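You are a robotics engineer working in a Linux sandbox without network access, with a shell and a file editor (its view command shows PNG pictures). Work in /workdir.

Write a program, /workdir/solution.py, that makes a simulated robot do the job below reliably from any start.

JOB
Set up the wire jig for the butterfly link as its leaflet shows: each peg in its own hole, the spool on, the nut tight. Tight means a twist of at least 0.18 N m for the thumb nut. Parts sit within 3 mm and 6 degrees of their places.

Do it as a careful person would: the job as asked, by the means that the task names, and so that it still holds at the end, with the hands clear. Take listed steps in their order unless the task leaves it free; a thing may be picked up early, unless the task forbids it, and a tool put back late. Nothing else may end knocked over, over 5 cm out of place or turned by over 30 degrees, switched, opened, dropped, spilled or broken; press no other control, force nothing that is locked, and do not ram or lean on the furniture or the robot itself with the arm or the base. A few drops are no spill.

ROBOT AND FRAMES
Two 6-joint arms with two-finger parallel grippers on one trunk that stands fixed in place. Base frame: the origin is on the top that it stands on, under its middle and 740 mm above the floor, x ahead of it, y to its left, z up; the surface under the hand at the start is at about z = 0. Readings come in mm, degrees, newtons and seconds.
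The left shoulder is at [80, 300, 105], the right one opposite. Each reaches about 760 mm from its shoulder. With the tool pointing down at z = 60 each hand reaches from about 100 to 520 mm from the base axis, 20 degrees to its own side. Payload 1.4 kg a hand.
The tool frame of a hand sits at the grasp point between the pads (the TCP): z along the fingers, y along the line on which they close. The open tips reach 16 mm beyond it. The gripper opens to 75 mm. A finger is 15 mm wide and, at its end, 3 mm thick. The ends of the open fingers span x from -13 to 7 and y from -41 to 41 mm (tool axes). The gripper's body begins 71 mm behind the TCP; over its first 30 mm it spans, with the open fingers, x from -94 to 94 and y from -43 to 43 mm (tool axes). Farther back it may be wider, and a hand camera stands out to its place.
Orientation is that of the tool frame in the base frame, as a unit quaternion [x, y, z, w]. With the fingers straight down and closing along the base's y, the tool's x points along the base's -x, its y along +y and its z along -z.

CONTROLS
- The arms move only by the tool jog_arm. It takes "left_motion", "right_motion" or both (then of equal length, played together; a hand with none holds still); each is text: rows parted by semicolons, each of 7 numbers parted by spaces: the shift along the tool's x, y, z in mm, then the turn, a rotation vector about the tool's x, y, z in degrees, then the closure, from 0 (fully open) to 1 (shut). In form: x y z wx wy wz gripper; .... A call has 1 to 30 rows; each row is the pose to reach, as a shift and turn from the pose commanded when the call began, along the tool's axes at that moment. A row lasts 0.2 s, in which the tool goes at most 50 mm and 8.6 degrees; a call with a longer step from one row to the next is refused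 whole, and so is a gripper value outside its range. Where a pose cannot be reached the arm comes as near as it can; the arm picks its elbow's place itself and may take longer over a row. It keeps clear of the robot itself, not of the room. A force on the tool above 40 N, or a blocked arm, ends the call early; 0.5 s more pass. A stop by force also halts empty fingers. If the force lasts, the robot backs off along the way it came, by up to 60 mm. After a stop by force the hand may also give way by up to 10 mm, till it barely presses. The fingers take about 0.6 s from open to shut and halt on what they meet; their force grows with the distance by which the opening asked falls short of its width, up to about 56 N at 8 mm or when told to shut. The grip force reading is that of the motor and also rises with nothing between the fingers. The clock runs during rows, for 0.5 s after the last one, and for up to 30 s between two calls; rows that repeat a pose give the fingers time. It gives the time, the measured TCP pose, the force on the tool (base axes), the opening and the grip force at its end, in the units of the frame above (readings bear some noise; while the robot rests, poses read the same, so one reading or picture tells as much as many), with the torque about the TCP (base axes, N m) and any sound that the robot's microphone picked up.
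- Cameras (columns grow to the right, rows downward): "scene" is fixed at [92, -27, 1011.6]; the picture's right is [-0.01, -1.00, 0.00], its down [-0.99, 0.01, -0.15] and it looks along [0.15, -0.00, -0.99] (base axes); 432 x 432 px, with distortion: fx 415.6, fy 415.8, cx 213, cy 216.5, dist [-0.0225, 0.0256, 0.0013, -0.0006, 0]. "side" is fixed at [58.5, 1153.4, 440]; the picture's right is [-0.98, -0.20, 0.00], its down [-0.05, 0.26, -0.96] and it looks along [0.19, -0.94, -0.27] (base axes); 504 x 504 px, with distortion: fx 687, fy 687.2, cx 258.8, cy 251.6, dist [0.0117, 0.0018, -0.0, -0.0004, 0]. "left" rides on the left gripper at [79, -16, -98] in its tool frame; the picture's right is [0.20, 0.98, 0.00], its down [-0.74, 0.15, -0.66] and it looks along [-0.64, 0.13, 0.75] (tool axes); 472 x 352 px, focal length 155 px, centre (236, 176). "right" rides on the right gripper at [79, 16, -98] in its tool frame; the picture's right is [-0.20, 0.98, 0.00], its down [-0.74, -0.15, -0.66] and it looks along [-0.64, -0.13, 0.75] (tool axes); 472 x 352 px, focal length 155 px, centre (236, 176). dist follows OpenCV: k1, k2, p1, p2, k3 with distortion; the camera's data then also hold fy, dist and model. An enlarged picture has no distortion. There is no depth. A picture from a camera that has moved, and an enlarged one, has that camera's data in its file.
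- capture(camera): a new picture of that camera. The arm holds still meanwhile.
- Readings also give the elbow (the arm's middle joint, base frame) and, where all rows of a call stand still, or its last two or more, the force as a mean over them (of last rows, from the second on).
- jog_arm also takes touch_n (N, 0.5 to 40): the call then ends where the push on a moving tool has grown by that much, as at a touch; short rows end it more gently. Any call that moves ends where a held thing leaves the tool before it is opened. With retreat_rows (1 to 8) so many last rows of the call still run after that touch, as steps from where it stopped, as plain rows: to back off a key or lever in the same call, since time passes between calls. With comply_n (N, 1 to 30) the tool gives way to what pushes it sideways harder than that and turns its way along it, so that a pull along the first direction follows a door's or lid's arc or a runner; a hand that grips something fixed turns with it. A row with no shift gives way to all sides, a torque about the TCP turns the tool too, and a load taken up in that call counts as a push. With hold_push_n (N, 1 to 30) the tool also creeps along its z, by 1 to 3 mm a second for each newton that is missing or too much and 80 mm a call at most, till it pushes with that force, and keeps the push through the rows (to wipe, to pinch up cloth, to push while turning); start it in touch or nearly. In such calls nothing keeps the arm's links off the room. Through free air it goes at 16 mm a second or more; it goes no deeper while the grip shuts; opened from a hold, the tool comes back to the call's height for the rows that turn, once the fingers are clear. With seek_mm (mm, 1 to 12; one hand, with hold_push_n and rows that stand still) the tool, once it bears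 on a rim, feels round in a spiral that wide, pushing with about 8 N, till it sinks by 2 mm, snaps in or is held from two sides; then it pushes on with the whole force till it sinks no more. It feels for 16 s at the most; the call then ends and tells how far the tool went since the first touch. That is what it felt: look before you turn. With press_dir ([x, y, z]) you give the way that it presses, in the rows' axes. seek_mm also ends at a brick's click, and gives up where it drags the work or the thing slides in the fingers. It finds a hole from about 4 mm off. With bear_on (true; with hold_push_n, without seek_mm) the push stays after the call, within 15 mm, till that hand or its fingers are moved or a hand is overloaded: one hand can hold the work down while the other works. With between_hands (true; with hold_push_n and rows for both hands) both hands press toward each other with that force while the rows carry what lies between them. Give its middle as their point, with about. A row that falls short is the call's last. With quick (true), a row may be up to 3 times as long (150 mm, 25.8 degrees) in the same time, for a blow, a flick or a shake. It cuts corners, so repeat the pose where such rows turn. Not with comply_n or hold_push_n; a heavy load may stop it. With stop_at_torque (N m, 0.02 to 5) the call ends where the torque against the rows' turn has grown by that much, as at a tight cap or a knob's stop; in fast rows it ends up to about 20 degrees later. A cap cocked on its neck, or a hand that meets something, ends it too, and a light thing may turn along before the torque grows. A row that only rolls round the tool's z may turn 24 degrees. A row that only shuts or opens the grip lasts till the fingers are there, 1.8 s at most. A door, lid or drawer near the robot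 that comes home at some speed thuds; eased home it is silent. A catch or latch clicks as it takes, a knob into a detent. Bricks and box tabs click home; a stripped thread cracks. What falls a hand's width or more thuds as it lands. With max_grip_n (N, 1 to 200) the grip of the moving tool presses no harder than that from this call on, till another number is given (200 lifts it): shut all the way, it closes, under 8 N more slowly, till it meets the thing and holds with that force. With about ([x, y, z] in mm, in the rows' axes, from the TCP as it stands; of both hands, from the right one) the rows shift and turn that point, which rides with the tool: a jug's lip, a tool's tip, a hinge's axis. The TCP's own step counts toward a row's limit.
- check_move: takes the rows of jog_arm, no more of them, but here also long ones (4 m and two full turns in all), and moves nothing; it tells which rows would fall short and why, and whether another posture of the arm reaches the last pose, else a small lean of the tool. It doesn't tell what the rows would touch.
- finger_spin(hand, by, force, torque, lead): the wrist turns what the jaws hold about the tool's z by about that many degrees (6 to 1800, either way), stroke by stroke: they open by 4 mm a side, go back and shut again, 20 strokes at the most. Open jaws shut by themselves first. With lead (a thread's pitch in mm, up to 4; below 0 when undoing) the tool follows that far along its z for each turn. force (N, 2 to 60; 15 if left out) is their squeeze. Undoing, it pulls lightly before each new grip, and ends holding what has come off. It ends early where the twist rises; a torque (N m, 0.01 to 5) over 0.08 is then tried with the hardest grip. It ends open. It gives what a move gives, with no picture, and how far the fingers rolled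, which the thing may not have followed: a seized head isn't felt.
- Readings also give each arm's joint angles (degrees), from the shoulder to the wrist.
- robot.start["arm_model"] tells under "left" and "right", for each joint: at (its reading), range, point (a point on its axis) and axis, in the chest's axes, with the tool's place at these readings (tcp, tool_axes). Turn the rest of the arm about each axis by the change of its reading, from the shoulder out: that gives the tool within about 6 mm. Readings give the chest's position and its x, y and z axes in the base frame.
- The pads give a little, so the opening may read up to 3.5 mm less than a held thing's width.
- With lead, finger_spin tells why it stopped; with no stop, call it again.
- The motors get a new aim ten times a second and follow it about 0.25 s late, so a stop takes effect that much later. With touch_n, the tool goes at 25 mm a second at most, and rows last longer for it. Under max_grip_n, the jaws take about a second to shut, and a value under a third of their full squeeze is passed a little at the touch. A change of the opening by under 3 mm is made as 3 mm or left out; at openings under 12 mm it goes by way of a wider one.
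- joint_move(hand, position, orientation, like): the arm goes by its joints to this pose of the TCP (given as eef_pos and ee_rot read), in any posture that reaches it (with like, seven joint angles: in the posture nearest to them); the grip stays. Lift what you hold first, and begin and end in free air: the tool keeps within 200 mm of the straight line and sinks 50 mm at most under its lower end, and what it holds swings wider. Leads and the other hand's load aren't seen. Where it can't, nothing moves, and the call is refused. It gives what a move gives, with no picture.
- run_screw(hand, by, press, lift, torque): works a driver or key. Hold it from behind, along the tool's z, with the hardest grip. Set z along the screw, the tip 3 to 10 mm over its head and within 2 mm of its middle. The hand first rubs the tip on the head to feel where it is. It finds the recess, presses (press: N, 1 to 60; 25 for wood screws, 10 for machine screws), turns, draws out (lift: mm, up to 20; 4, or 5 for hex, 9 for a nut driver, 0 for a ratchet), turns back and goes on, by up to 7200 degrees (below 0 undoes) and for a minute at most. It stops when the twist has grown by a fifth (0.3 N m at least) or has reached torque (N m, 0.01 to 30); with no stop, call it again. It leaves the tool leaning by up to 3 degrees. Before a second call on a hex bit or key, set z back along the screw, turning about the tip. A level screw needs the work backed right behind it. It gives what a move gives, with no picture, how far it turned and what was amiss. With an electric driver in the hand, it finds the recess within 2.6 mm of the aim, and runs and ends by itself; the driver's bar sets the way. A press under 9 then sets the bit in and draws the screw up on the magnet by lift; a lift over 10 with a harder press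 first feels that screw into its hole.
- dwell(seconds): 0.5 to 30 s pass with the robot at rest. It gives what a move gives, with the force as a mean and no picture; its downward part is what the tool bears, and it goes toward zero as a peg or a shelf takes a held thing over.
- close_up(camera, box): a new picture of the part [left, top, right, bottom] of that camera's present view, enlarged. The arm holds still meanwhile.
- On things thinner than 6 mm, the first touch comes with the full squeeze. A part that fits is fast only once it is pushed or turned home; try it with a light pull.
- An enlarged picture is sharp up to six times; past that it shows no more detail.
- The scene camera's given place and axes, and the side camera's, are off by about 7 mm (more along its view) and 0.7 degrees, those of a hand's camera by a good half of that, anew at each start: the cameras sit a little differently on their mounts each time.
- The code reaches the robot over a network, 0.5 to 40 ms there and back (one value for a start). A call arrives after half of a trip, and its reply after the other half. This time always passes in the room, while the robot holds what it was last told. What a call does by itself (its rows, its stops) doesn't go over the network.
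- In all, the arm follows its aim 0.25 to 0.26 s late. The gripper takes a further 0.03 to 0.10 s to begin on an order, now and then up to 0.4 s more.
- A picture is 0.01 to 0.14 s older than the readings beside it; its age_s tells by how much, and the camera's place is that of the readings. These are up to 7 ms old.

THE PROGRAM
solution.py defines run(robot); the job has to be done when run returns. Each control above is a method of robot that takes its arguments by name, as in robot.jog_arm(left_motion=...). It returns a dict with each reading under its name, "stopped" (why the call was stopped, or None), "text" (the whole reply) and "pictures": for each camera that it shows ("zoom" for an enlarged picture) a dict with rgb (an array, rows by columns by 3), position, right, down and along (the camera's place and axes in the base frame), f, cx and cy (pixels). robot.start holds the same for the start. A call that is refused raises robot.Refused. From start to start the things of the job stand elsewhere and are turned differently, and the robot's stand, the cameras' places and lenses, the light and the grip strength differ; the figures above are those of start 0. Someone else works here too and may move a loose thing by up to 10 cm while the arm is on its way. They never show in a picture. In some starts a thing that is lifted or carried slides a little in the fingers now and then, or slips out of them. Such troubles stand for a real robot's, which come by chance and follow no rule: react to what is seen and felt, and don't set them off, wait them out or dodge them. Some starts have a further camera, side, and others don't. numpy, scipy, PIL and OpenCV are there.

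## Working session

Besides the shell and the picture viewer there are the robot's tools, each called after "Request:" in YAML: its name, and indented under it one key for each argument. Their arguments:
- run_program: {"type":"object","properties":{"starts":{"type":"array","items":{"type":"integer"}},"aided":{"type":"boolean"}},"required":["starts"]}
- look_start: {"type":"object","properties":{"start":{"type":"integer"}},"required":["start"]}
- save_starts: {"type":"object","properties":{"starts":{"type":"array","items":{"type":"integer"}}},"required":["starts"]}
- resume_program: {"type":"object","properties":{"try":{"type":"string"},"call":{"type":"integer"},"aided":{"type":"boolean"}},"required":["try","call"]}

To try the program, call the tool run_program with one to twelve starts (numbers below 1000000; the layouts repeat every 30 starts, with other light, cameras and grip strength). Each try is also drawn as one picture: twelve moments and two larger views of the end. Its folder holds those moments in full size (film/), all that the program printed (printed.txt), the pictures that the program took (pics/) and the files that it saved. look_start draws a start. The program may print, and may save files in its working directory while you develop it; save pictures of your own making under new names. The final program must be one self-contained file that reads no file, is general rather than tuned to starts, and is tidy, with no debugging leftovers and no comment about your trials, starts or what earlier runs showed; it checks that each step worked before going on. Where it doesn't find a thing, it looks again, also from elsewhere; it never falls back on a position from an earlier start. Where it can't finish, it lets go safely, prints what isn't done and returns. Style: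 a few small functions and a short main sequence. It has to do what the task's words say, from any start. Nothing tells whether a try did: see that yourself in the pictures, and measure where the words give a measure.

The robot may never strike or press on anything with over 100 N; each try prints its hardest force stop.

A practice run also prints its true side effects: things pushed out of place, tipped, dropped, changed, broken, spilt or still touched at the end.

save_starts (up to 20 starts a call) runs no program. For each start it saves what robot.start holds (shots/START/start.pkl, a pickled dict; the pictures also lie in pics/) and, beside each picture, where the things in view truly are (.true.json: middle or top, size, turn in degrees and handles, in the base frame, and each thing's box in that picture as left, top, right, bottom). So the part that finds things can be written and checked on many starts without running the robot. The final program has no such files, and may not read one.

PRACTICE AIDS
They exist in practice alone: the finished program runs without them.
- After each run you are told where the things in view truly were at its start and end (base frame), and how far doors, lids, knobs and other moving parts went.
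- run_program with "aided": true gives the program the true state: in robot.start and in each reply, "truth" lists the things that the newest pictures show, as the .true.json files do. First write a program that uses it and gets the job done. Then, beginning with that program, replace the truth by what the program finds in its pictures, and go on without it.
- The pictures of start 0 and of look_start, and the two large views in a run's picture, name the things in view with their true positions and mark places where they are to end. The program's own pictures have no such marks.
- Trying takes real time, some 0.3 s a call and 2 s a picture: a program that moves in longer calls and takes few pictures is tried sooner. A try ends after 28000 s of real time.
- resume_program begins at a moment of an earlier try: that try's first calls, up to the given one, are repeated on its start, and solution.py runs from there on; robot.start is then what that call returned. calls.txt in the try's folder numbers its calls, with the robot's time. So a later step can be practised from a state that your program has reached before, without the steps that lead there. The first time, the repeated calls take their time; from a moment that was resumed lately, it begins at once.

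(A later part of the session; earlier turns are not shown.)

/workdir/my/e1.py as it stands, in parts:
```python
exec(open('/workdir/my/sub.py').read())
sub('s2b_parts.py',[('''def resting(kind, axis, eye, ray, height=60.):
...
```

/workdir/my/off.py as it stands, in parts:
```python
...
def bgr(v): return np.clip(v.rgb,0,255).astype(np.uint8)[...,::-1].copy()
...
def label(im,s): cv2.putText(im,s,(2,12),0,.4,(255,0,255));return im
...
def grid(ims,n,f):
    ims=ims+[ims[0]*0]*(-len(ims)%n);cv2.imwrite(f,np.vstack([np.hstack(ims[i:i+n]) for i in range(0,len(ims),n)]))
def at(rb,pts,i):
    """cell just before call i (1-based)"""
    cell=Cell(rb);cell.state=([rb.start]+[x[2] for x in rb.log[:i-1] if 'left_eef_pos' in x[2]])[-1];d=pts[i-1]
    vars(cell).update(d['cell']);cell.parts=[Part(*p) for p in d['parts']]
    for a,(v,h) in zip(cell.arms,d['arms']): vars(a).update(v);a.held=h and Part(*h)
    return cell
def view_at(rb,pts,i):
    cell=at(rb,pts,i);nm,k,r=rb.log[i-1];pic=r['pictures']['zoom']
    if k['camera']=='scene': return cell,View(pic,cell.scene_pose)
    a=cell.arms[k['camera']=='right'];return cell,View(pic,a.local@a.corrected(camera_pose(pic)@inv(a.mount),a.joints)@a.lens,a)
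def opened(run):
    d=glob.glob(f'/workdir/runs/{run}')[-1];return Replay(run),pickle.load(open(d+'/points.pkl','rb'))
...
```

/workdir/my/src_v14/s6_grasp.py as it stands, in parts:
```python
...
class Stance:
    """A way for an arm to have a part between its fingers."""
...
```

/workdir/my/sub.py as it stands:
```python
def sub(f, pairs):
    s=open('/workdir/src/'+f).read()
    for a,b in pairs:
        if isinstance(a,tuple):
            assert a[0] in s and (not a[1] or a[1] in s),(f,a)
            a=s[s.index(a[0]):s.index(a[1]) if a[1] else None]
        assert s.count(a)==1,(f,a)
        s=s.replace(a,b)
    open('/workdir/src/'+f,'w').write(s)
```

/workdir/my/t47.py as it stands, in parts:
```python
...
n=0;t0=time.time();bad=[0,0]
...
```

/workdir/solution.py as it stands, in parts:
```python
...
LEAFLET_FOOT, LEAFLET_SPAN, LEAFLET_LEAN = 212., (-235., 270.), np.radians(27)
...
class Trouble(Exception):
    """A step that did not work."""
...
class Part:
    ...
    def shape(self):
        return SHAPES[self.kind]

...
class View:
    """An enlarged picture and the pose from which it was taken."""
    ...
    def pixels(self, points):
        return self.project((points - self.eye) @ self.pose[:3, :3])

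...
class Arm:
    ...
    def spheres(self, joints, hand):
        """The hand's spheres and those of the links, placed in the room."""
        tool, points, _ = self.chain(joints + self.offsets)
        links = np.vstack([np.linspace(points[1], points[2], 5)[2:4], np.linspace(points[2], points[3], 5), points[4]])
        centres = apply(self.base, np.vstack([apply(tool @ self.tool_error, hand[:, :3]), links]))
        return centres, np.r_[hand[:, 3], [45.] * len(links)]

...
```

```bash
cd /workdir && cat src/s6_grasp.py | grep -v '#dbg'
```

```text
# ---------------------------------------------------------------- choosing how to hold a part

@dataclass
class Stance:
    """A way for an arm to have a part between its fingers."""
    cost: float
    arm: Arm = None
    hold: np.ndarray = None
    pose: np.ndarray = None
    opening: float = OPEN
    way: np.ndarray = None
    ready: np.ndarray = None


def cheapest(stances):
    return min(stances, key=lambda stance: stance.cost, default=Stance(np.inf))


def body_hold(kind, pitch):
    """The part in the tool frame, held by its body with the fingers pitched against its axis."""
    return Part(kind, shift(PADS) @ turn("y", pitch - 180))


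def stem_hold(kind, pitch):
    """The part in the tool frame, held by its stem: from the side at a pitch of -90, from below at -180."""
    shape = SHAPES[kind]
    off_body = 1.1 if shape.bore else np.interp(pitch, [-150, -90], [3.8, 2.4])
    past_corner = [np.interp(pitch, [-180, -135, -90], [-6, 0, 3.5]), 0, shape.half + off_body]
    return Part(kind, shift([7, 0, TIP]) @ turn("y", pitch - 180) @ shift(past_corner))


def face_hold(kind, lean):
    """A disc in the tool frame, held near its rim by its faces: squarely at a lean of 90 either way."""
    shape = SHAPES[kind]
    bite = min(8, shape.radius - shape.stem_radius - .5)
    return Part(kind, shift([PADS[0], 0, TIP - bite / 2]) @ turn("x", lean) @ shift([0, np.sign(lean) * (shape.radius - bite / 2), 0]))


def by_faces(hold):
    return abs(hold.axis[1]) > .7


def by_stem(hold):
    return (hold.centre - PADS) @ hold.axis > hold.shape.half + 2


def within_reach(hold):
    """The points of the part's surface that do not lie beyond the fingertips."""
    points = apply(hold.pose, hold.shape.surface())
    return points[points[:, 2] < max(TIP, points[:, 2].min() + 4)] if by_faces(hold) else points


def width(hold):
    return 2 * hold.shape.stem_radius if by_stem(hold) else np.ptp(within_reach(hold)[:, 1])


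def looseness(hold):
    """A cost for fingers that touch the part near their edges, or not opposite each other."""
    points = within_reach(hold)
    touched = [points[across > across.max() - .3] for across in (points[:, 1], -points[:, 1])]
    first, second = (np.linspace(patch, patch.mean(0), 3).reshape(-1, 3) for patch in touched)
    bites = [np.minimum.reduce([TIP - z, 7 - x, x - finger_back(z)]) for x, _, z in (first.T, second.T)]
    askew = norm(unit(first[:, None] - second)[..., ::2], axis=2)
    return (np.exp(2.5 - np.minimum.outer(*bites)) + (askew / .25) ** 4).min()


def strain(arm, *postures):
    """A cost for postures near a joint's end, with the elbow stretched or folded, or with the wrist rolled."""
    return sum(.12 * max(0, 14 - arm.slack(joints)) + max(0, .05 * (58 - joints[2]), .25 * (joints[2] - 144)) + .003 * abs(joints[5])
               for joints in postures)


def crowding(arm, part, pose, opening):
    """A cost for how near the hand, with its fingers about the part, comes to other things."""
    hand = hand_spheres(opening, arm.side)
    gaps = room_distance(arm.cell, apply(pose, hand[:, :3]), [part]) - hand[:, 3]
    return .15 * np.exp(-gaps / 2.5).sum() + np.exp(2.7 - gaps.min())


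def way_up(pose):
    """The steepest way up between the fingers."""
    return unit(UP - pose[:3, 1] * pose[2, 1])


def eased(arm, part, hold, pose):
    """The cost of having the fingers about the part, with the opening and the slight shift that suit the room best."""
    options, fixed = [], by_stem(hold) or hold is arm.held
    offsets = [(0, 0)] if fixed else [(0, 0), (2, 0), (4, 0), (2, 3.5 * np.sign(pose[2, 0]))]
    for play, (rise, aside) in itertools.product([8] if by_stem(hold) and part.shape.bore else [13, 8], offsets):
        moved, opening = shift(rise * way_up(pose) + aside * pose[:3, 0]) @ pose, width(hold) + play
        cost = crowding(arm, part, moved, opening) + .1 * (rise ** 2 + aside ** 2 + 13 - play)
        if cost < 30 and not fixed:
            cost += looseness(Part(part.kind, inv(moved) @ part.pose))
        options.append((cost, moved, opening))
        if not .5 < cost < 1e5:
            break
    return min(options, key=lambda option: option[0])


def hand_view(arm, pose):
    """The view that the hand's camera would have at that pose."""
    return View(arm.cell.robot.start["pictures"][arm.name], pose @ arm.lens, arm)


def holes_in_sight(arm, pose, seat):
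    """How many of the jig's holes show past the fingers, the pegs and the part, as that comes down to its seat."""
    above = shift((entry_height(seat) + 7) * UP)
    view = hand_view(arm, above @ pose)
    view.opening = 2 * seat.shape.radius
    sights = HOLES + (view.eye - HOLES) * np.linspace(0, .6, 20)[:, None, None]
    screens = [Part(seat.kind, above @ seat.pose)] + [part for part in arm.cell.parts if part.fitted]
    return (view.shows(HOLES) & np.all([part.distance(sights) > 3 for part in screens], axis=(0, 1))).sum()


def blindness(arm, pose, part):
    """A cost for what the camera would miss of the part and, at a seat, of the jig's holes."""
    points, steps = apply(part.pose, part.shape.surface()[::7]), np.arange(0, 90, 5)[:, None]
    sights = points + unit(apply(pose, arm.lens[:3, 3]) - points) * steps[..., None]
    inside = room_distance(arm.cell, sights.reshape(-1, 3), [part]).reshape(len(steps), -1) < np.minimum(.3 * steps, 4 * (not part.fitted))
    hidden = (inside.any(0) & ~inside[0]).mean()
    return 12 * hidden + .5 * max(0, 18 - holes_in_sight(arm, pose, part)) if part.fitted else 30 * hidden


def elbow_room(arm, joints, hand, part):
    """How far the arm keeps from the room and from the other arm, when that is parked."""
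    other = arm.cell.other(arm)
    parked = other.spheres(other.parked, hand_spheres(OPEN, other.side)[::3])
    return min(clearance(arm, joints, hand, [part]), gap_between(arm.spheres(joints, hand), parked) - 25)


def leeway(arm, pose, joints, opening):
    """The hand's room from the robot itself on the way down to the pose, given its camera's last correction."""
    room = np.inf
    for back in (0, 15, 30):
        joints = arm.solve(inv(arm.local) @ shift(back * way_up(pose)) @ pose, joints, margin=0.)
        room = -99. if joints is None else min(room, self_room(arm, joints, hand_spheres(opening, arm.side)))
        if abs(room) > 30:
            break
    return room


def stance_at(arm, part, cost, pose, opening, back=40., limit=30.):
    """The stance with the tool at that pose, coming from above. The arm's troubles add to its cost."""
    hand, way = hand_spheres(opening, arm.side), way_up(pose)
    joints = arm.solve(pose) if cost < limit else None
    ready = None if joints is None else arm.solve(shift(back * way) @ pose, joints)
    if ready is None:
        return Stance(np.inf)
    room = min(elbow_room(arm, ready, hand, part) - 3, elbow_room(arm, joints, hand[hand[:, 2] < -70], part),
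               leeway(arm, pose, joints, opening))
    if np.exp(1 - room / 3) > limit:
        return Stance(np.inf)
    failed = sum(norm(unscrew(inv(pose) @ other)) < 35 for other in arm.cell.failures)
    cost += strain(arm, joints, ready) + blindness(arm, pose, part) + np.exp(1 - room / 3) + 4 * abs(pose[2, 1]) + 3 * failed ** 2
    return Stance(cost, arm, Part(part.kind, inv(pose) @ part.pose), pose, opening, way, ready)


def best_stance(arm, part, hold, back=40.):
    """The best way for the arm to hold the part so."""
    poses = [part.pose @ turn("z", angle) @ inv(hold.pose) for angle in range(0, 360, 15)]
    return cheapest(stance_at(arm, part, *eased(arm, part, hold, pose), back) for pose in poses if pose[2, 2] < -.6)


def any_stance(arm, part):
    """The best way to lift a part out of a tight place, however askew it then lies in the fingers."""
    def grip(heading, lean_x, lean_y, aside, depth):
        pose = screw([*part.centre, lean_x, lean_y, 0]) @ tool_pose(0 * UP, heading) @ shift([aside, 0, depth] - PADS)
        across = apply(inv(pose) @ part.pose, part.shape.surface())[:, 1]
        pose, opening = pose @ shift([0, (across.min() + across.max()) / 2, 0]), np.round(np.ptp(across)) + 9
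        hold = Part(part.kind, inv(pose) @ part.pose)
        return crowding(arm, part, pose, opening) + looseness(hold) + 5 * hold.axis[1] ** 2, pose, opening

    def badness(values):
        option = grip(*values)
        return min(stance_at(arm, part, *option, limit=1e5).cost, 1e6 + option[0])

    ranges = [[(first, first + 90), (-40, 40), (-40, 40), (-5, 5), (-5, 8)] for first in range(0, 360, 90)]
    found = [differential_evolution(badness, bounds, popsize=8, maxiter=30, tol=0, polish=False, seed=0).x for bounds in ranges]
    return cheapest(stance_at(arm, part, *grip(*values)) for values in found)


def entry_height(seat):
    """How far above its seat a part begins to enter the hole or to pass over the stud."""
    shape = seat.shape
    return STUD_TOP - seat.centre[2] + shape.half + shape.stem if shape.bore else shape.stem


def seat_stance(arm, seat, hold):
    return best_stance(arm, seat, hold, entry_height(seat) + (14 if seat.shape.bore else 28))


def body_pitches(kind):
    return [0] if kind == "nut" else [0, 10, -10, 20, -20, 30, -30, 40]


def best_hold(arm, seat):
    """The cost of fitting a part with this arm if it may hold it as it likes, and that hold."""
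    holds = [(.06 * abs(pitch), body_hold(seat.kind, pitch)) for pitch in body_pitches(seat.kind)[:6]]
    return min(((cost + seat_stance(arm, seat, hold).cost, hold) for cost, hold in holds), key=lambda option: option[0])


def holds_for(part):
    """Holds that lead on, the best first: (cost, hold, whether the part can go straight to its seat)."""
    kind, pitches = part.kind, body_pitches(None)
    holds = [(.06 * abs(pitch), body_hold(kind, pitch), True) for pitch in body_pitches(kind)]
    if part.shape.stem and part.tilt > (130 if part.shape.bore else 75):
        holds += [(8 + (.3 if part.shape.bore else .05) * abs(pitch + part.tilt), stem_hold(kind, pitch), False)
                  for pitch in range(-90, -181 - 30 * (kind != "nut"), -15)]
    if part.shape.bore or part.tilt > 20:
        middles = {0 if part.tilt < 110 else 180: 16, 90: 22, -90: 22} if part.shape.bore else {90: 16, -90: 16}
        holds += [(cost + .06 * abs(pitch), body_hold(kind, middle + pitch), False)
                  for middle, cost in middles.items() for pitch in pitches]
    if kind in ("collar", "nut") and 25 < part.tilt < 155:
        holds += [(23 + .1 * abs(lean), face_hold(kind, side + lean), False) for side in (90, -90) for lean in (0, 12, -12)]
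    return sorted(holds, key=lambda hold: hold[0])


def usual_grasp(cell, parts, seat):
    """The least cost of bringing a part to the seat by one of the usual holds, that part and the stance."""
    best, onward = (np.inf, parts[0], Stance(np.inf)), {}
    options = [(*hold, part) for part in parts for hold in holds_for(part)]
    for (cost, hold, direct, part), arm in itertools.product(sorted(options, key=lambda option: option[0]), cell.arms):
        key = arm, by_stem(hold) or hold.pose.tobytes()
        if cost < best[0] and key not in onward and (direct or by_stem(hold)):
            onward[key] = seat_stance(arm, seat, hold).cost if direct else min(best_hold(cell.other(arm), seat)[0], 6)
        cost += onward.get(key, np.inf) if direct or by_stem(hold) else 0
        if cost < best[0]:
            stance = best_stance(arm, part, hold)
            best = min(best, (cost + stance.cost, part, stance), key=lambda option: option[0])
    return best


def plan_grasp(cell, parts, seat):
    """The part that is easiest to bring to the seat, and the stance in which to take it."""
    best = usual_grasp(cell, parts, seat)
    for part, arm in itertools.product(parts, cell.arms):
        if best[0] > 37:
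            stance = any_stance(arm, part)
            best = min(best, (33 + stance.cost, part, stance), key=lambda option: option[0])
    return best[1:]


def free_pushes(cell, part):
    """Level pushes that meet nothing and lead neither toward the table's edge nor toward the robot."""
    surface = apply(part.pose, part.shape.surface()) + 3 * UP
    stands = np.array([cell.base[:3, 3]] + [arm.foot for arm in cell.arms])
    for way in directions(30, 90)[-12:]:
        steps = np.outer(np.arange(0, 71, 5), way)
        room = [room_distance(cell, surface + step, [part]).min() for step in steps]
        ahead = apply(inv(cell.base), part.centre + steps)[:, 0]
        away = norm((part.centre + steps[:, None] - stands)[..., :2], axis=2).min(1)
        for end in (7, 14):
            outward = ahead[end] > min(ahead[0] - 8, 60) and away[end] > min(away[0] + 15, 130)
            if outward and min(room[:end + 1]) > np.clip(room[0] - .5, -5, 1):
                yield steps[end]


def push_stance(arm, part, push):
    """The best way for the arm to set its shut fingers behind the part and to follow the push."""
    way, best = unit(push), Stance(np.inf)
    behind = part.centre + ((part.shape.surface() @ (way @ part.pose[:3, :3])).min() - 9) * way
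    for axis, heading in itertools.product(directions(18, 54), range(0, 360, 30)):
        lean = np.cross(UP, axis) / np.sinc(np.arccos(axis[2]) / np.pi)
        pose = screw([*behind, *np.degrees(lean)]) @ tool_pose(0 * UP, heading) @ shift([-1, 0, -TIP])
        pose[2, 3] += np.abs(pose[2, :2]) @ [6, 3]
        cost = crowding(arm, None, pose, 0.) + 4 * abs(pose[:3, 0] @ way)
        stance = stance_at(arm, part, cost, pose, 0., back=60., limit=min(best.cost, 30))
        if stance.cost < best.cost:
            cost = max(crowding(arm, part, shift(share * push) @ pose, 0.) for share in (.25, .5, .75, 1))
            stance.cost = max(stance.cost, stance_at(arm, part, cost, shift(push) @ pose, 0.).cost)
            best = cheapest([best, stance])
    return best


def plan_push(cell, part, seat, limit):
    """A stance and a push after which the part is easier to take, both at a cost under the limit, or None."""
    options, parts = [], cell.parts
    for push in list(free_pushes(cell, part)):
        moved = Part(part.kind, shift(push) @ part.pose)
        cell.parts = [moved if other is part else other for other in parts]
        cost, _, stance = usual_grasp(cell, [moved], seat)
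        options += [(cost + .03 * norm(push), push)] * int(stance.cost < limit)
    cell.parts = parts
    for _, push in sorted(options, key=lambda option: option[0]):
        stance = cheapest(push_stance(arm, part, push) for arm in cell.arms)
        if stance.cost < limit:
            return stance, push
    return None


def plan_rest(arm):
    """A free place on the board to lay the held part: how it is put there, how it comes to rest, and the stance."""
    cell, kind = arm.cell, arm.held.kind
    around = np.vstack([radius * directions(30, 90)[-12:] for radius in (0, 12, 24, 38)])
    places = np.array([[x, y, BOARD[1, 2]] for x in range(-215, 240, 15) for y in range(-55, 160, 15)], float)
    free = [place for place in places if room_distance(cell, place + 6 * UP + around).min() > 5]
    free = sorted(free, key=lambda place: norm(place) + abs(norm(place - arm.foot) - 330))[:40:4]
    for tilt in (0, 15, 30, 180, 165, 150, 45, 135) if arm.held.shape.bore else (90, 0, 180, 60, 120):
        options, rest_tilt = [], 180 * (tilt > 90) if arm.held.shape.bore or tilt % 180 == 0 else 90
        next_hold = stem_hold(kind, -rest_tilt) if rest_tilt and arm.held.shape.stem else body_hold(kind, rest_tilt)
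        for place, heading in itertools.product(free, range(0, 360 if tilt % 180 else 1, 30)):
            put, rest = (resting(kind, (turn("z", heading) @ turn("y", angle))[:3, 2], place + 100 * UP, -UP)
                         for angle in (tilt, rest_tilt))
            stance = best_stance(arm, put, arm.held, 30)
            if stance.cost < 15:
                again = cheapest(best_stance(other, rest, next_hold) for other in cell.arms)
                options.append((stance.cost + again.cost, put, rest, stance))
                if options[-1][0] < 4 + .3 * len(options):
                    break
        if options:
            return min(options, key=lambda option: option[0])[1:]
    raise Trouble(f"nowhere to lay the {arm.held.name}")


def plan_meeting(giver, seat):
    """Postures in which the other arm can take, by its body, the part that the giver holds by its stem."""
    cell, taker = giver.cell, giver.cell.other(giver)
    hold = best_hold(taker, seat)[1]
    hold.pose = shift([0, 0, 1.5 * (hold.shape.bore > 0)]) @ hold.pose
    opening, best = width(hold) + 14, (Stance(np.inf), None, None)

    def postures(arm, held, place, hand):
        for angle in range(0, 360, 20):
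            pose = place @ turn("z", angle) @ inv(held.pose)
            joints = arm.solve(pose, margin=8.) if pose[2, 2] < .35 else None
            ready = None if joints is None else arm.solve(pose @ shift([0, 0, -45]), joints)
            if ready is not None and min(clearance(arm, posture, hand) for posture in (joints, ready)) > 20:
                centres, radii = arm.spheres(joints, hand[hand[:, 2] < -20])
                yield pose, joints, ready, (centres, radii)

    for (x, z), dip, swing in itertools.product(((290, 130), (240, 170), (330, 200)), (45, 25, 65, 5), (0, 25, -25)):
        centre = apply(cell.base, [x, 0, z])
        place = tool_pose(centre, heading_from(taker, centre) + swing * taker.side - 20 * taker.side, 90 - dip) @ turn("y", 180)
        gives = list(postures(giver, giver.held, place, hand_spheres(giver.opening, giver.side)))
        takes = postures(taker, hold, place, hand_spheres(opening + 25, taker.side)) if gives else []
        for (_, given, _, giver_spheres), (pose, joints, ready, spheres) in itertools.product(gives, takes):
            gap = gap_between(giver_spheres, spheres)
            cost = strain(giver, given) + strain(taker, joints, ready) + 5 * np.exp(-gap / 12)
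            if gap > 8 and cost < best[0].cost:
                best = Stance(cost, taker, hold, pose, opening, -pose[:3, 2], ready), given, gap
        if best[0].cost < 1.2:
            break
    if best[1] is None:
        raise Trouble("the hands cannot meet")
    return best[:2]
```

```bash
cd /workdir && grep -n "meeting" src/s6_grasp.py && cat > my/e2.py <<'E'
exec(open('/workdir/my/sub.py').read())
sub('s6_grasp.py',[("(Stance(np.inf), None, None)","(Stance(np.inf), None)"),("ready), given, gap\n","ready), given\n"),
('''        raise Trouble("the hands cannot meet")
''','''        raise Trouble("the hands cannot meet")
'''),("    return best[:2]\n","    return best\n"),("    hold: np.ndarray = None\n","    hold: Part = None\n"),
('''                centres, radii = arm.spheres(joints, hand[hand[:, 2] < -20])
                yield pose, joints, ready, (centres, radii)
''','''                yield pose, joints, ready, arm.spheres(joints, hand[hand[:, 2] < -20])
''')])
import re
s=open('/workdir/src/s6_grasp.py').read()
s=re.sub(r"(note\('meeting', best\[0\]\.cost), best\[2\]",r"\1",s);open('/workdir/src/s6_grasp.py','w').write(s)
E
python3 my/e2.py; grep -n "note('meeting" src/s6_grasp.py; grep -n "^class Part" src/*; bash my/final.sh; grep -nE "note\(|shot\(|#dbg|open\(|truth|pickle|sleep" solution.py; python3 -m pyflakes solution.py 2>&1 | head; wc -l solution.py; grep -n "#" solution.py | grep -v -- "-----"; python3 - <<'E'
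import ast,re
s=open('/workdir/solution.py').read();t=ast.parse(s)
names=[n.name for n in ast.walk(t) if isinstance(n,(ast.FunctionDef,ast.ClassDef))]+[x.id for n in t.body if isinstance(n,ast.Assign) for x in ast.walk(n.targets[0]) if isinstance(x,ast.Name)]
print('unused',[n for n in names if len(re.findall(r'\b'+n+r'\b',s))<2])
for f in ast.walk(t):
    if isinstance(f,ast.FunctionDef):
        st={x.id for x in ast.walk(f) if isinstance(x,ast.Name) and isinstance(x.ctx,ast.Store)}|{a.arg for a in f.args.args};ld={x.id for x in ast.walk(f) if isinstance(x,ast.Name) and isinstance(x.ctx,ast.Load)}
        if st-ld-{'_','self'}: print(f.name,st-ld-{'_'})
exec(compile(s,'s','exec'),{'__name__':'__main__'})
E
cat > my/t123.py <<'E'
exec(open('/workdir/my/off.py').read())
ims=[]
for s in (5010,5011,5013,5014,5016,5019):
    rb,pts=opened(f'060_start{s}')
    X,S=np.meshgrid(np.arange(-235,270,.9),np.arange(300,0,-.9))
    P=np.c_[X.ravel(),LEAFLET_FOOT+S.ravel()*np.sin(LEAFLET_LEAN),S.ravel()*np.cos(LEAFLET_LEAN)]
    out=np.zeros(X.shape+(3,),np.uint8)
    vs=[view_at(rb,pts,j)[1] for j in range(45,125) if rb.log[j-1][0]=='close_up' and rb.log[j-1][1]['camera']=='scene']
    cell=at(rb,pts,120);vs=[View(rb.start['pictures']['scene'],cell.scene_pose)]+vs
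    for v in vs:
        u=v.pixels(P).reshape(X.shape+(2,)).astype(np.float32);ok=(u>0).all(2)&(u[...,0]<v.rgb.shape[1]-1)&(u[...,1]<v.rgb.shape[0]-1)
        out[ok]=cv2.remap(bgr(v),u,None,cv2.INTER_CUBIC)[ok]
    ims.append(label(out,str(s)))
grid(ims,3,'my/a.png')
E
python3 my/t123.py
```

```text
317:def plan_meeting(giver, seat):
347:    note('meeting', best[0].cost, best[2], best[0].pose[:3, 3], best[0].way, best[0].ready, best[1])  #dbg
346:    note('meeting', best[0].cost, best[0].pose[:3, 3], best[0].way, best[0].ready, best[1])  #dbg
src/s1_geom.py:87:class Part:
python3.13: No module named pyflakes
1953 solution.py
40:# (row, column) in the leaflet's view from above; the stud lies beside column 0
221:# where the parts belong, in the leaflet's order
unused ['run']
```

View /workdir/my/a.png

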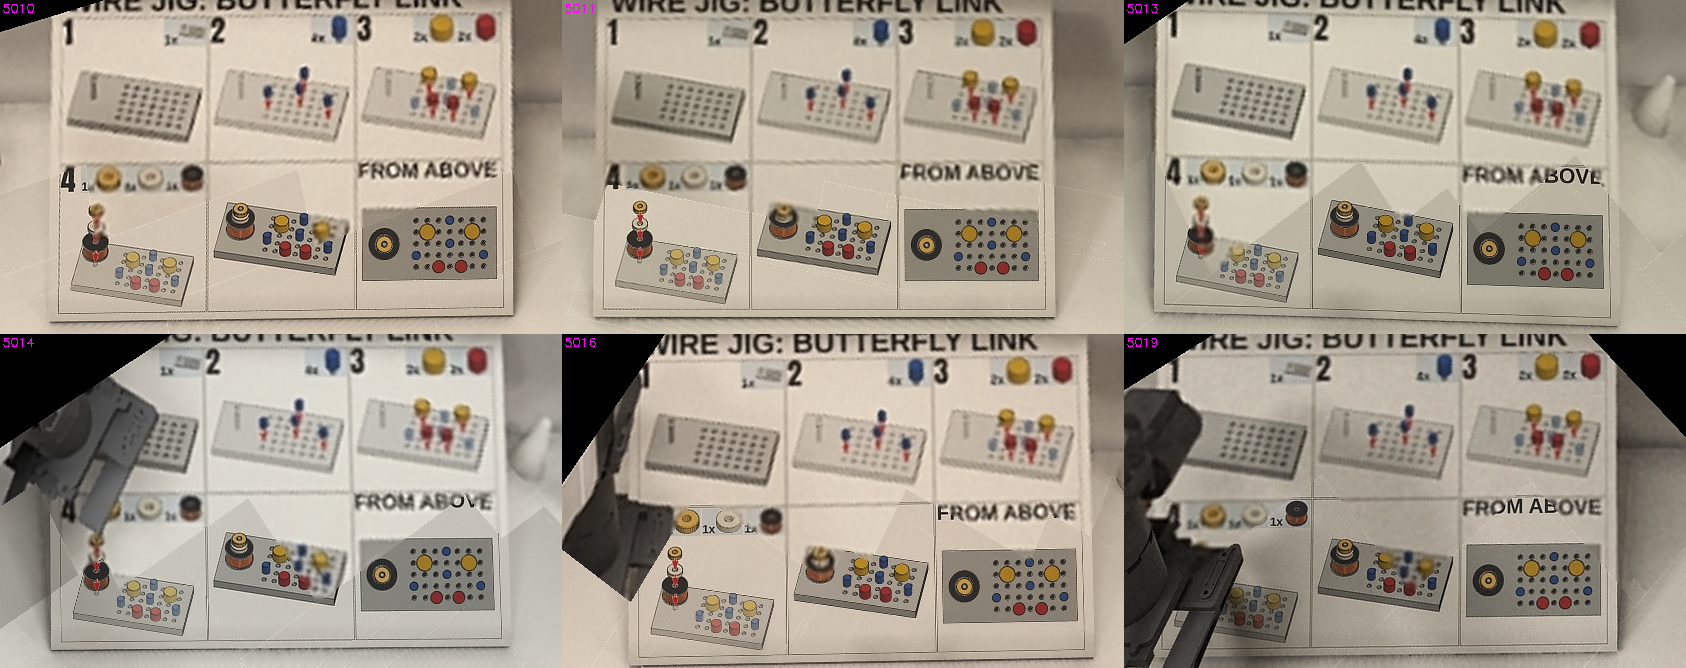

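```bash
cd /workdir && cp solution.py my/final_v5.py && rm -rf my/src_v14 && cp -r src my/src_v14 && md5sum solution.py
```

```text
b0017f4601c38a43bbb8c6a71f627d13  solution.py
```

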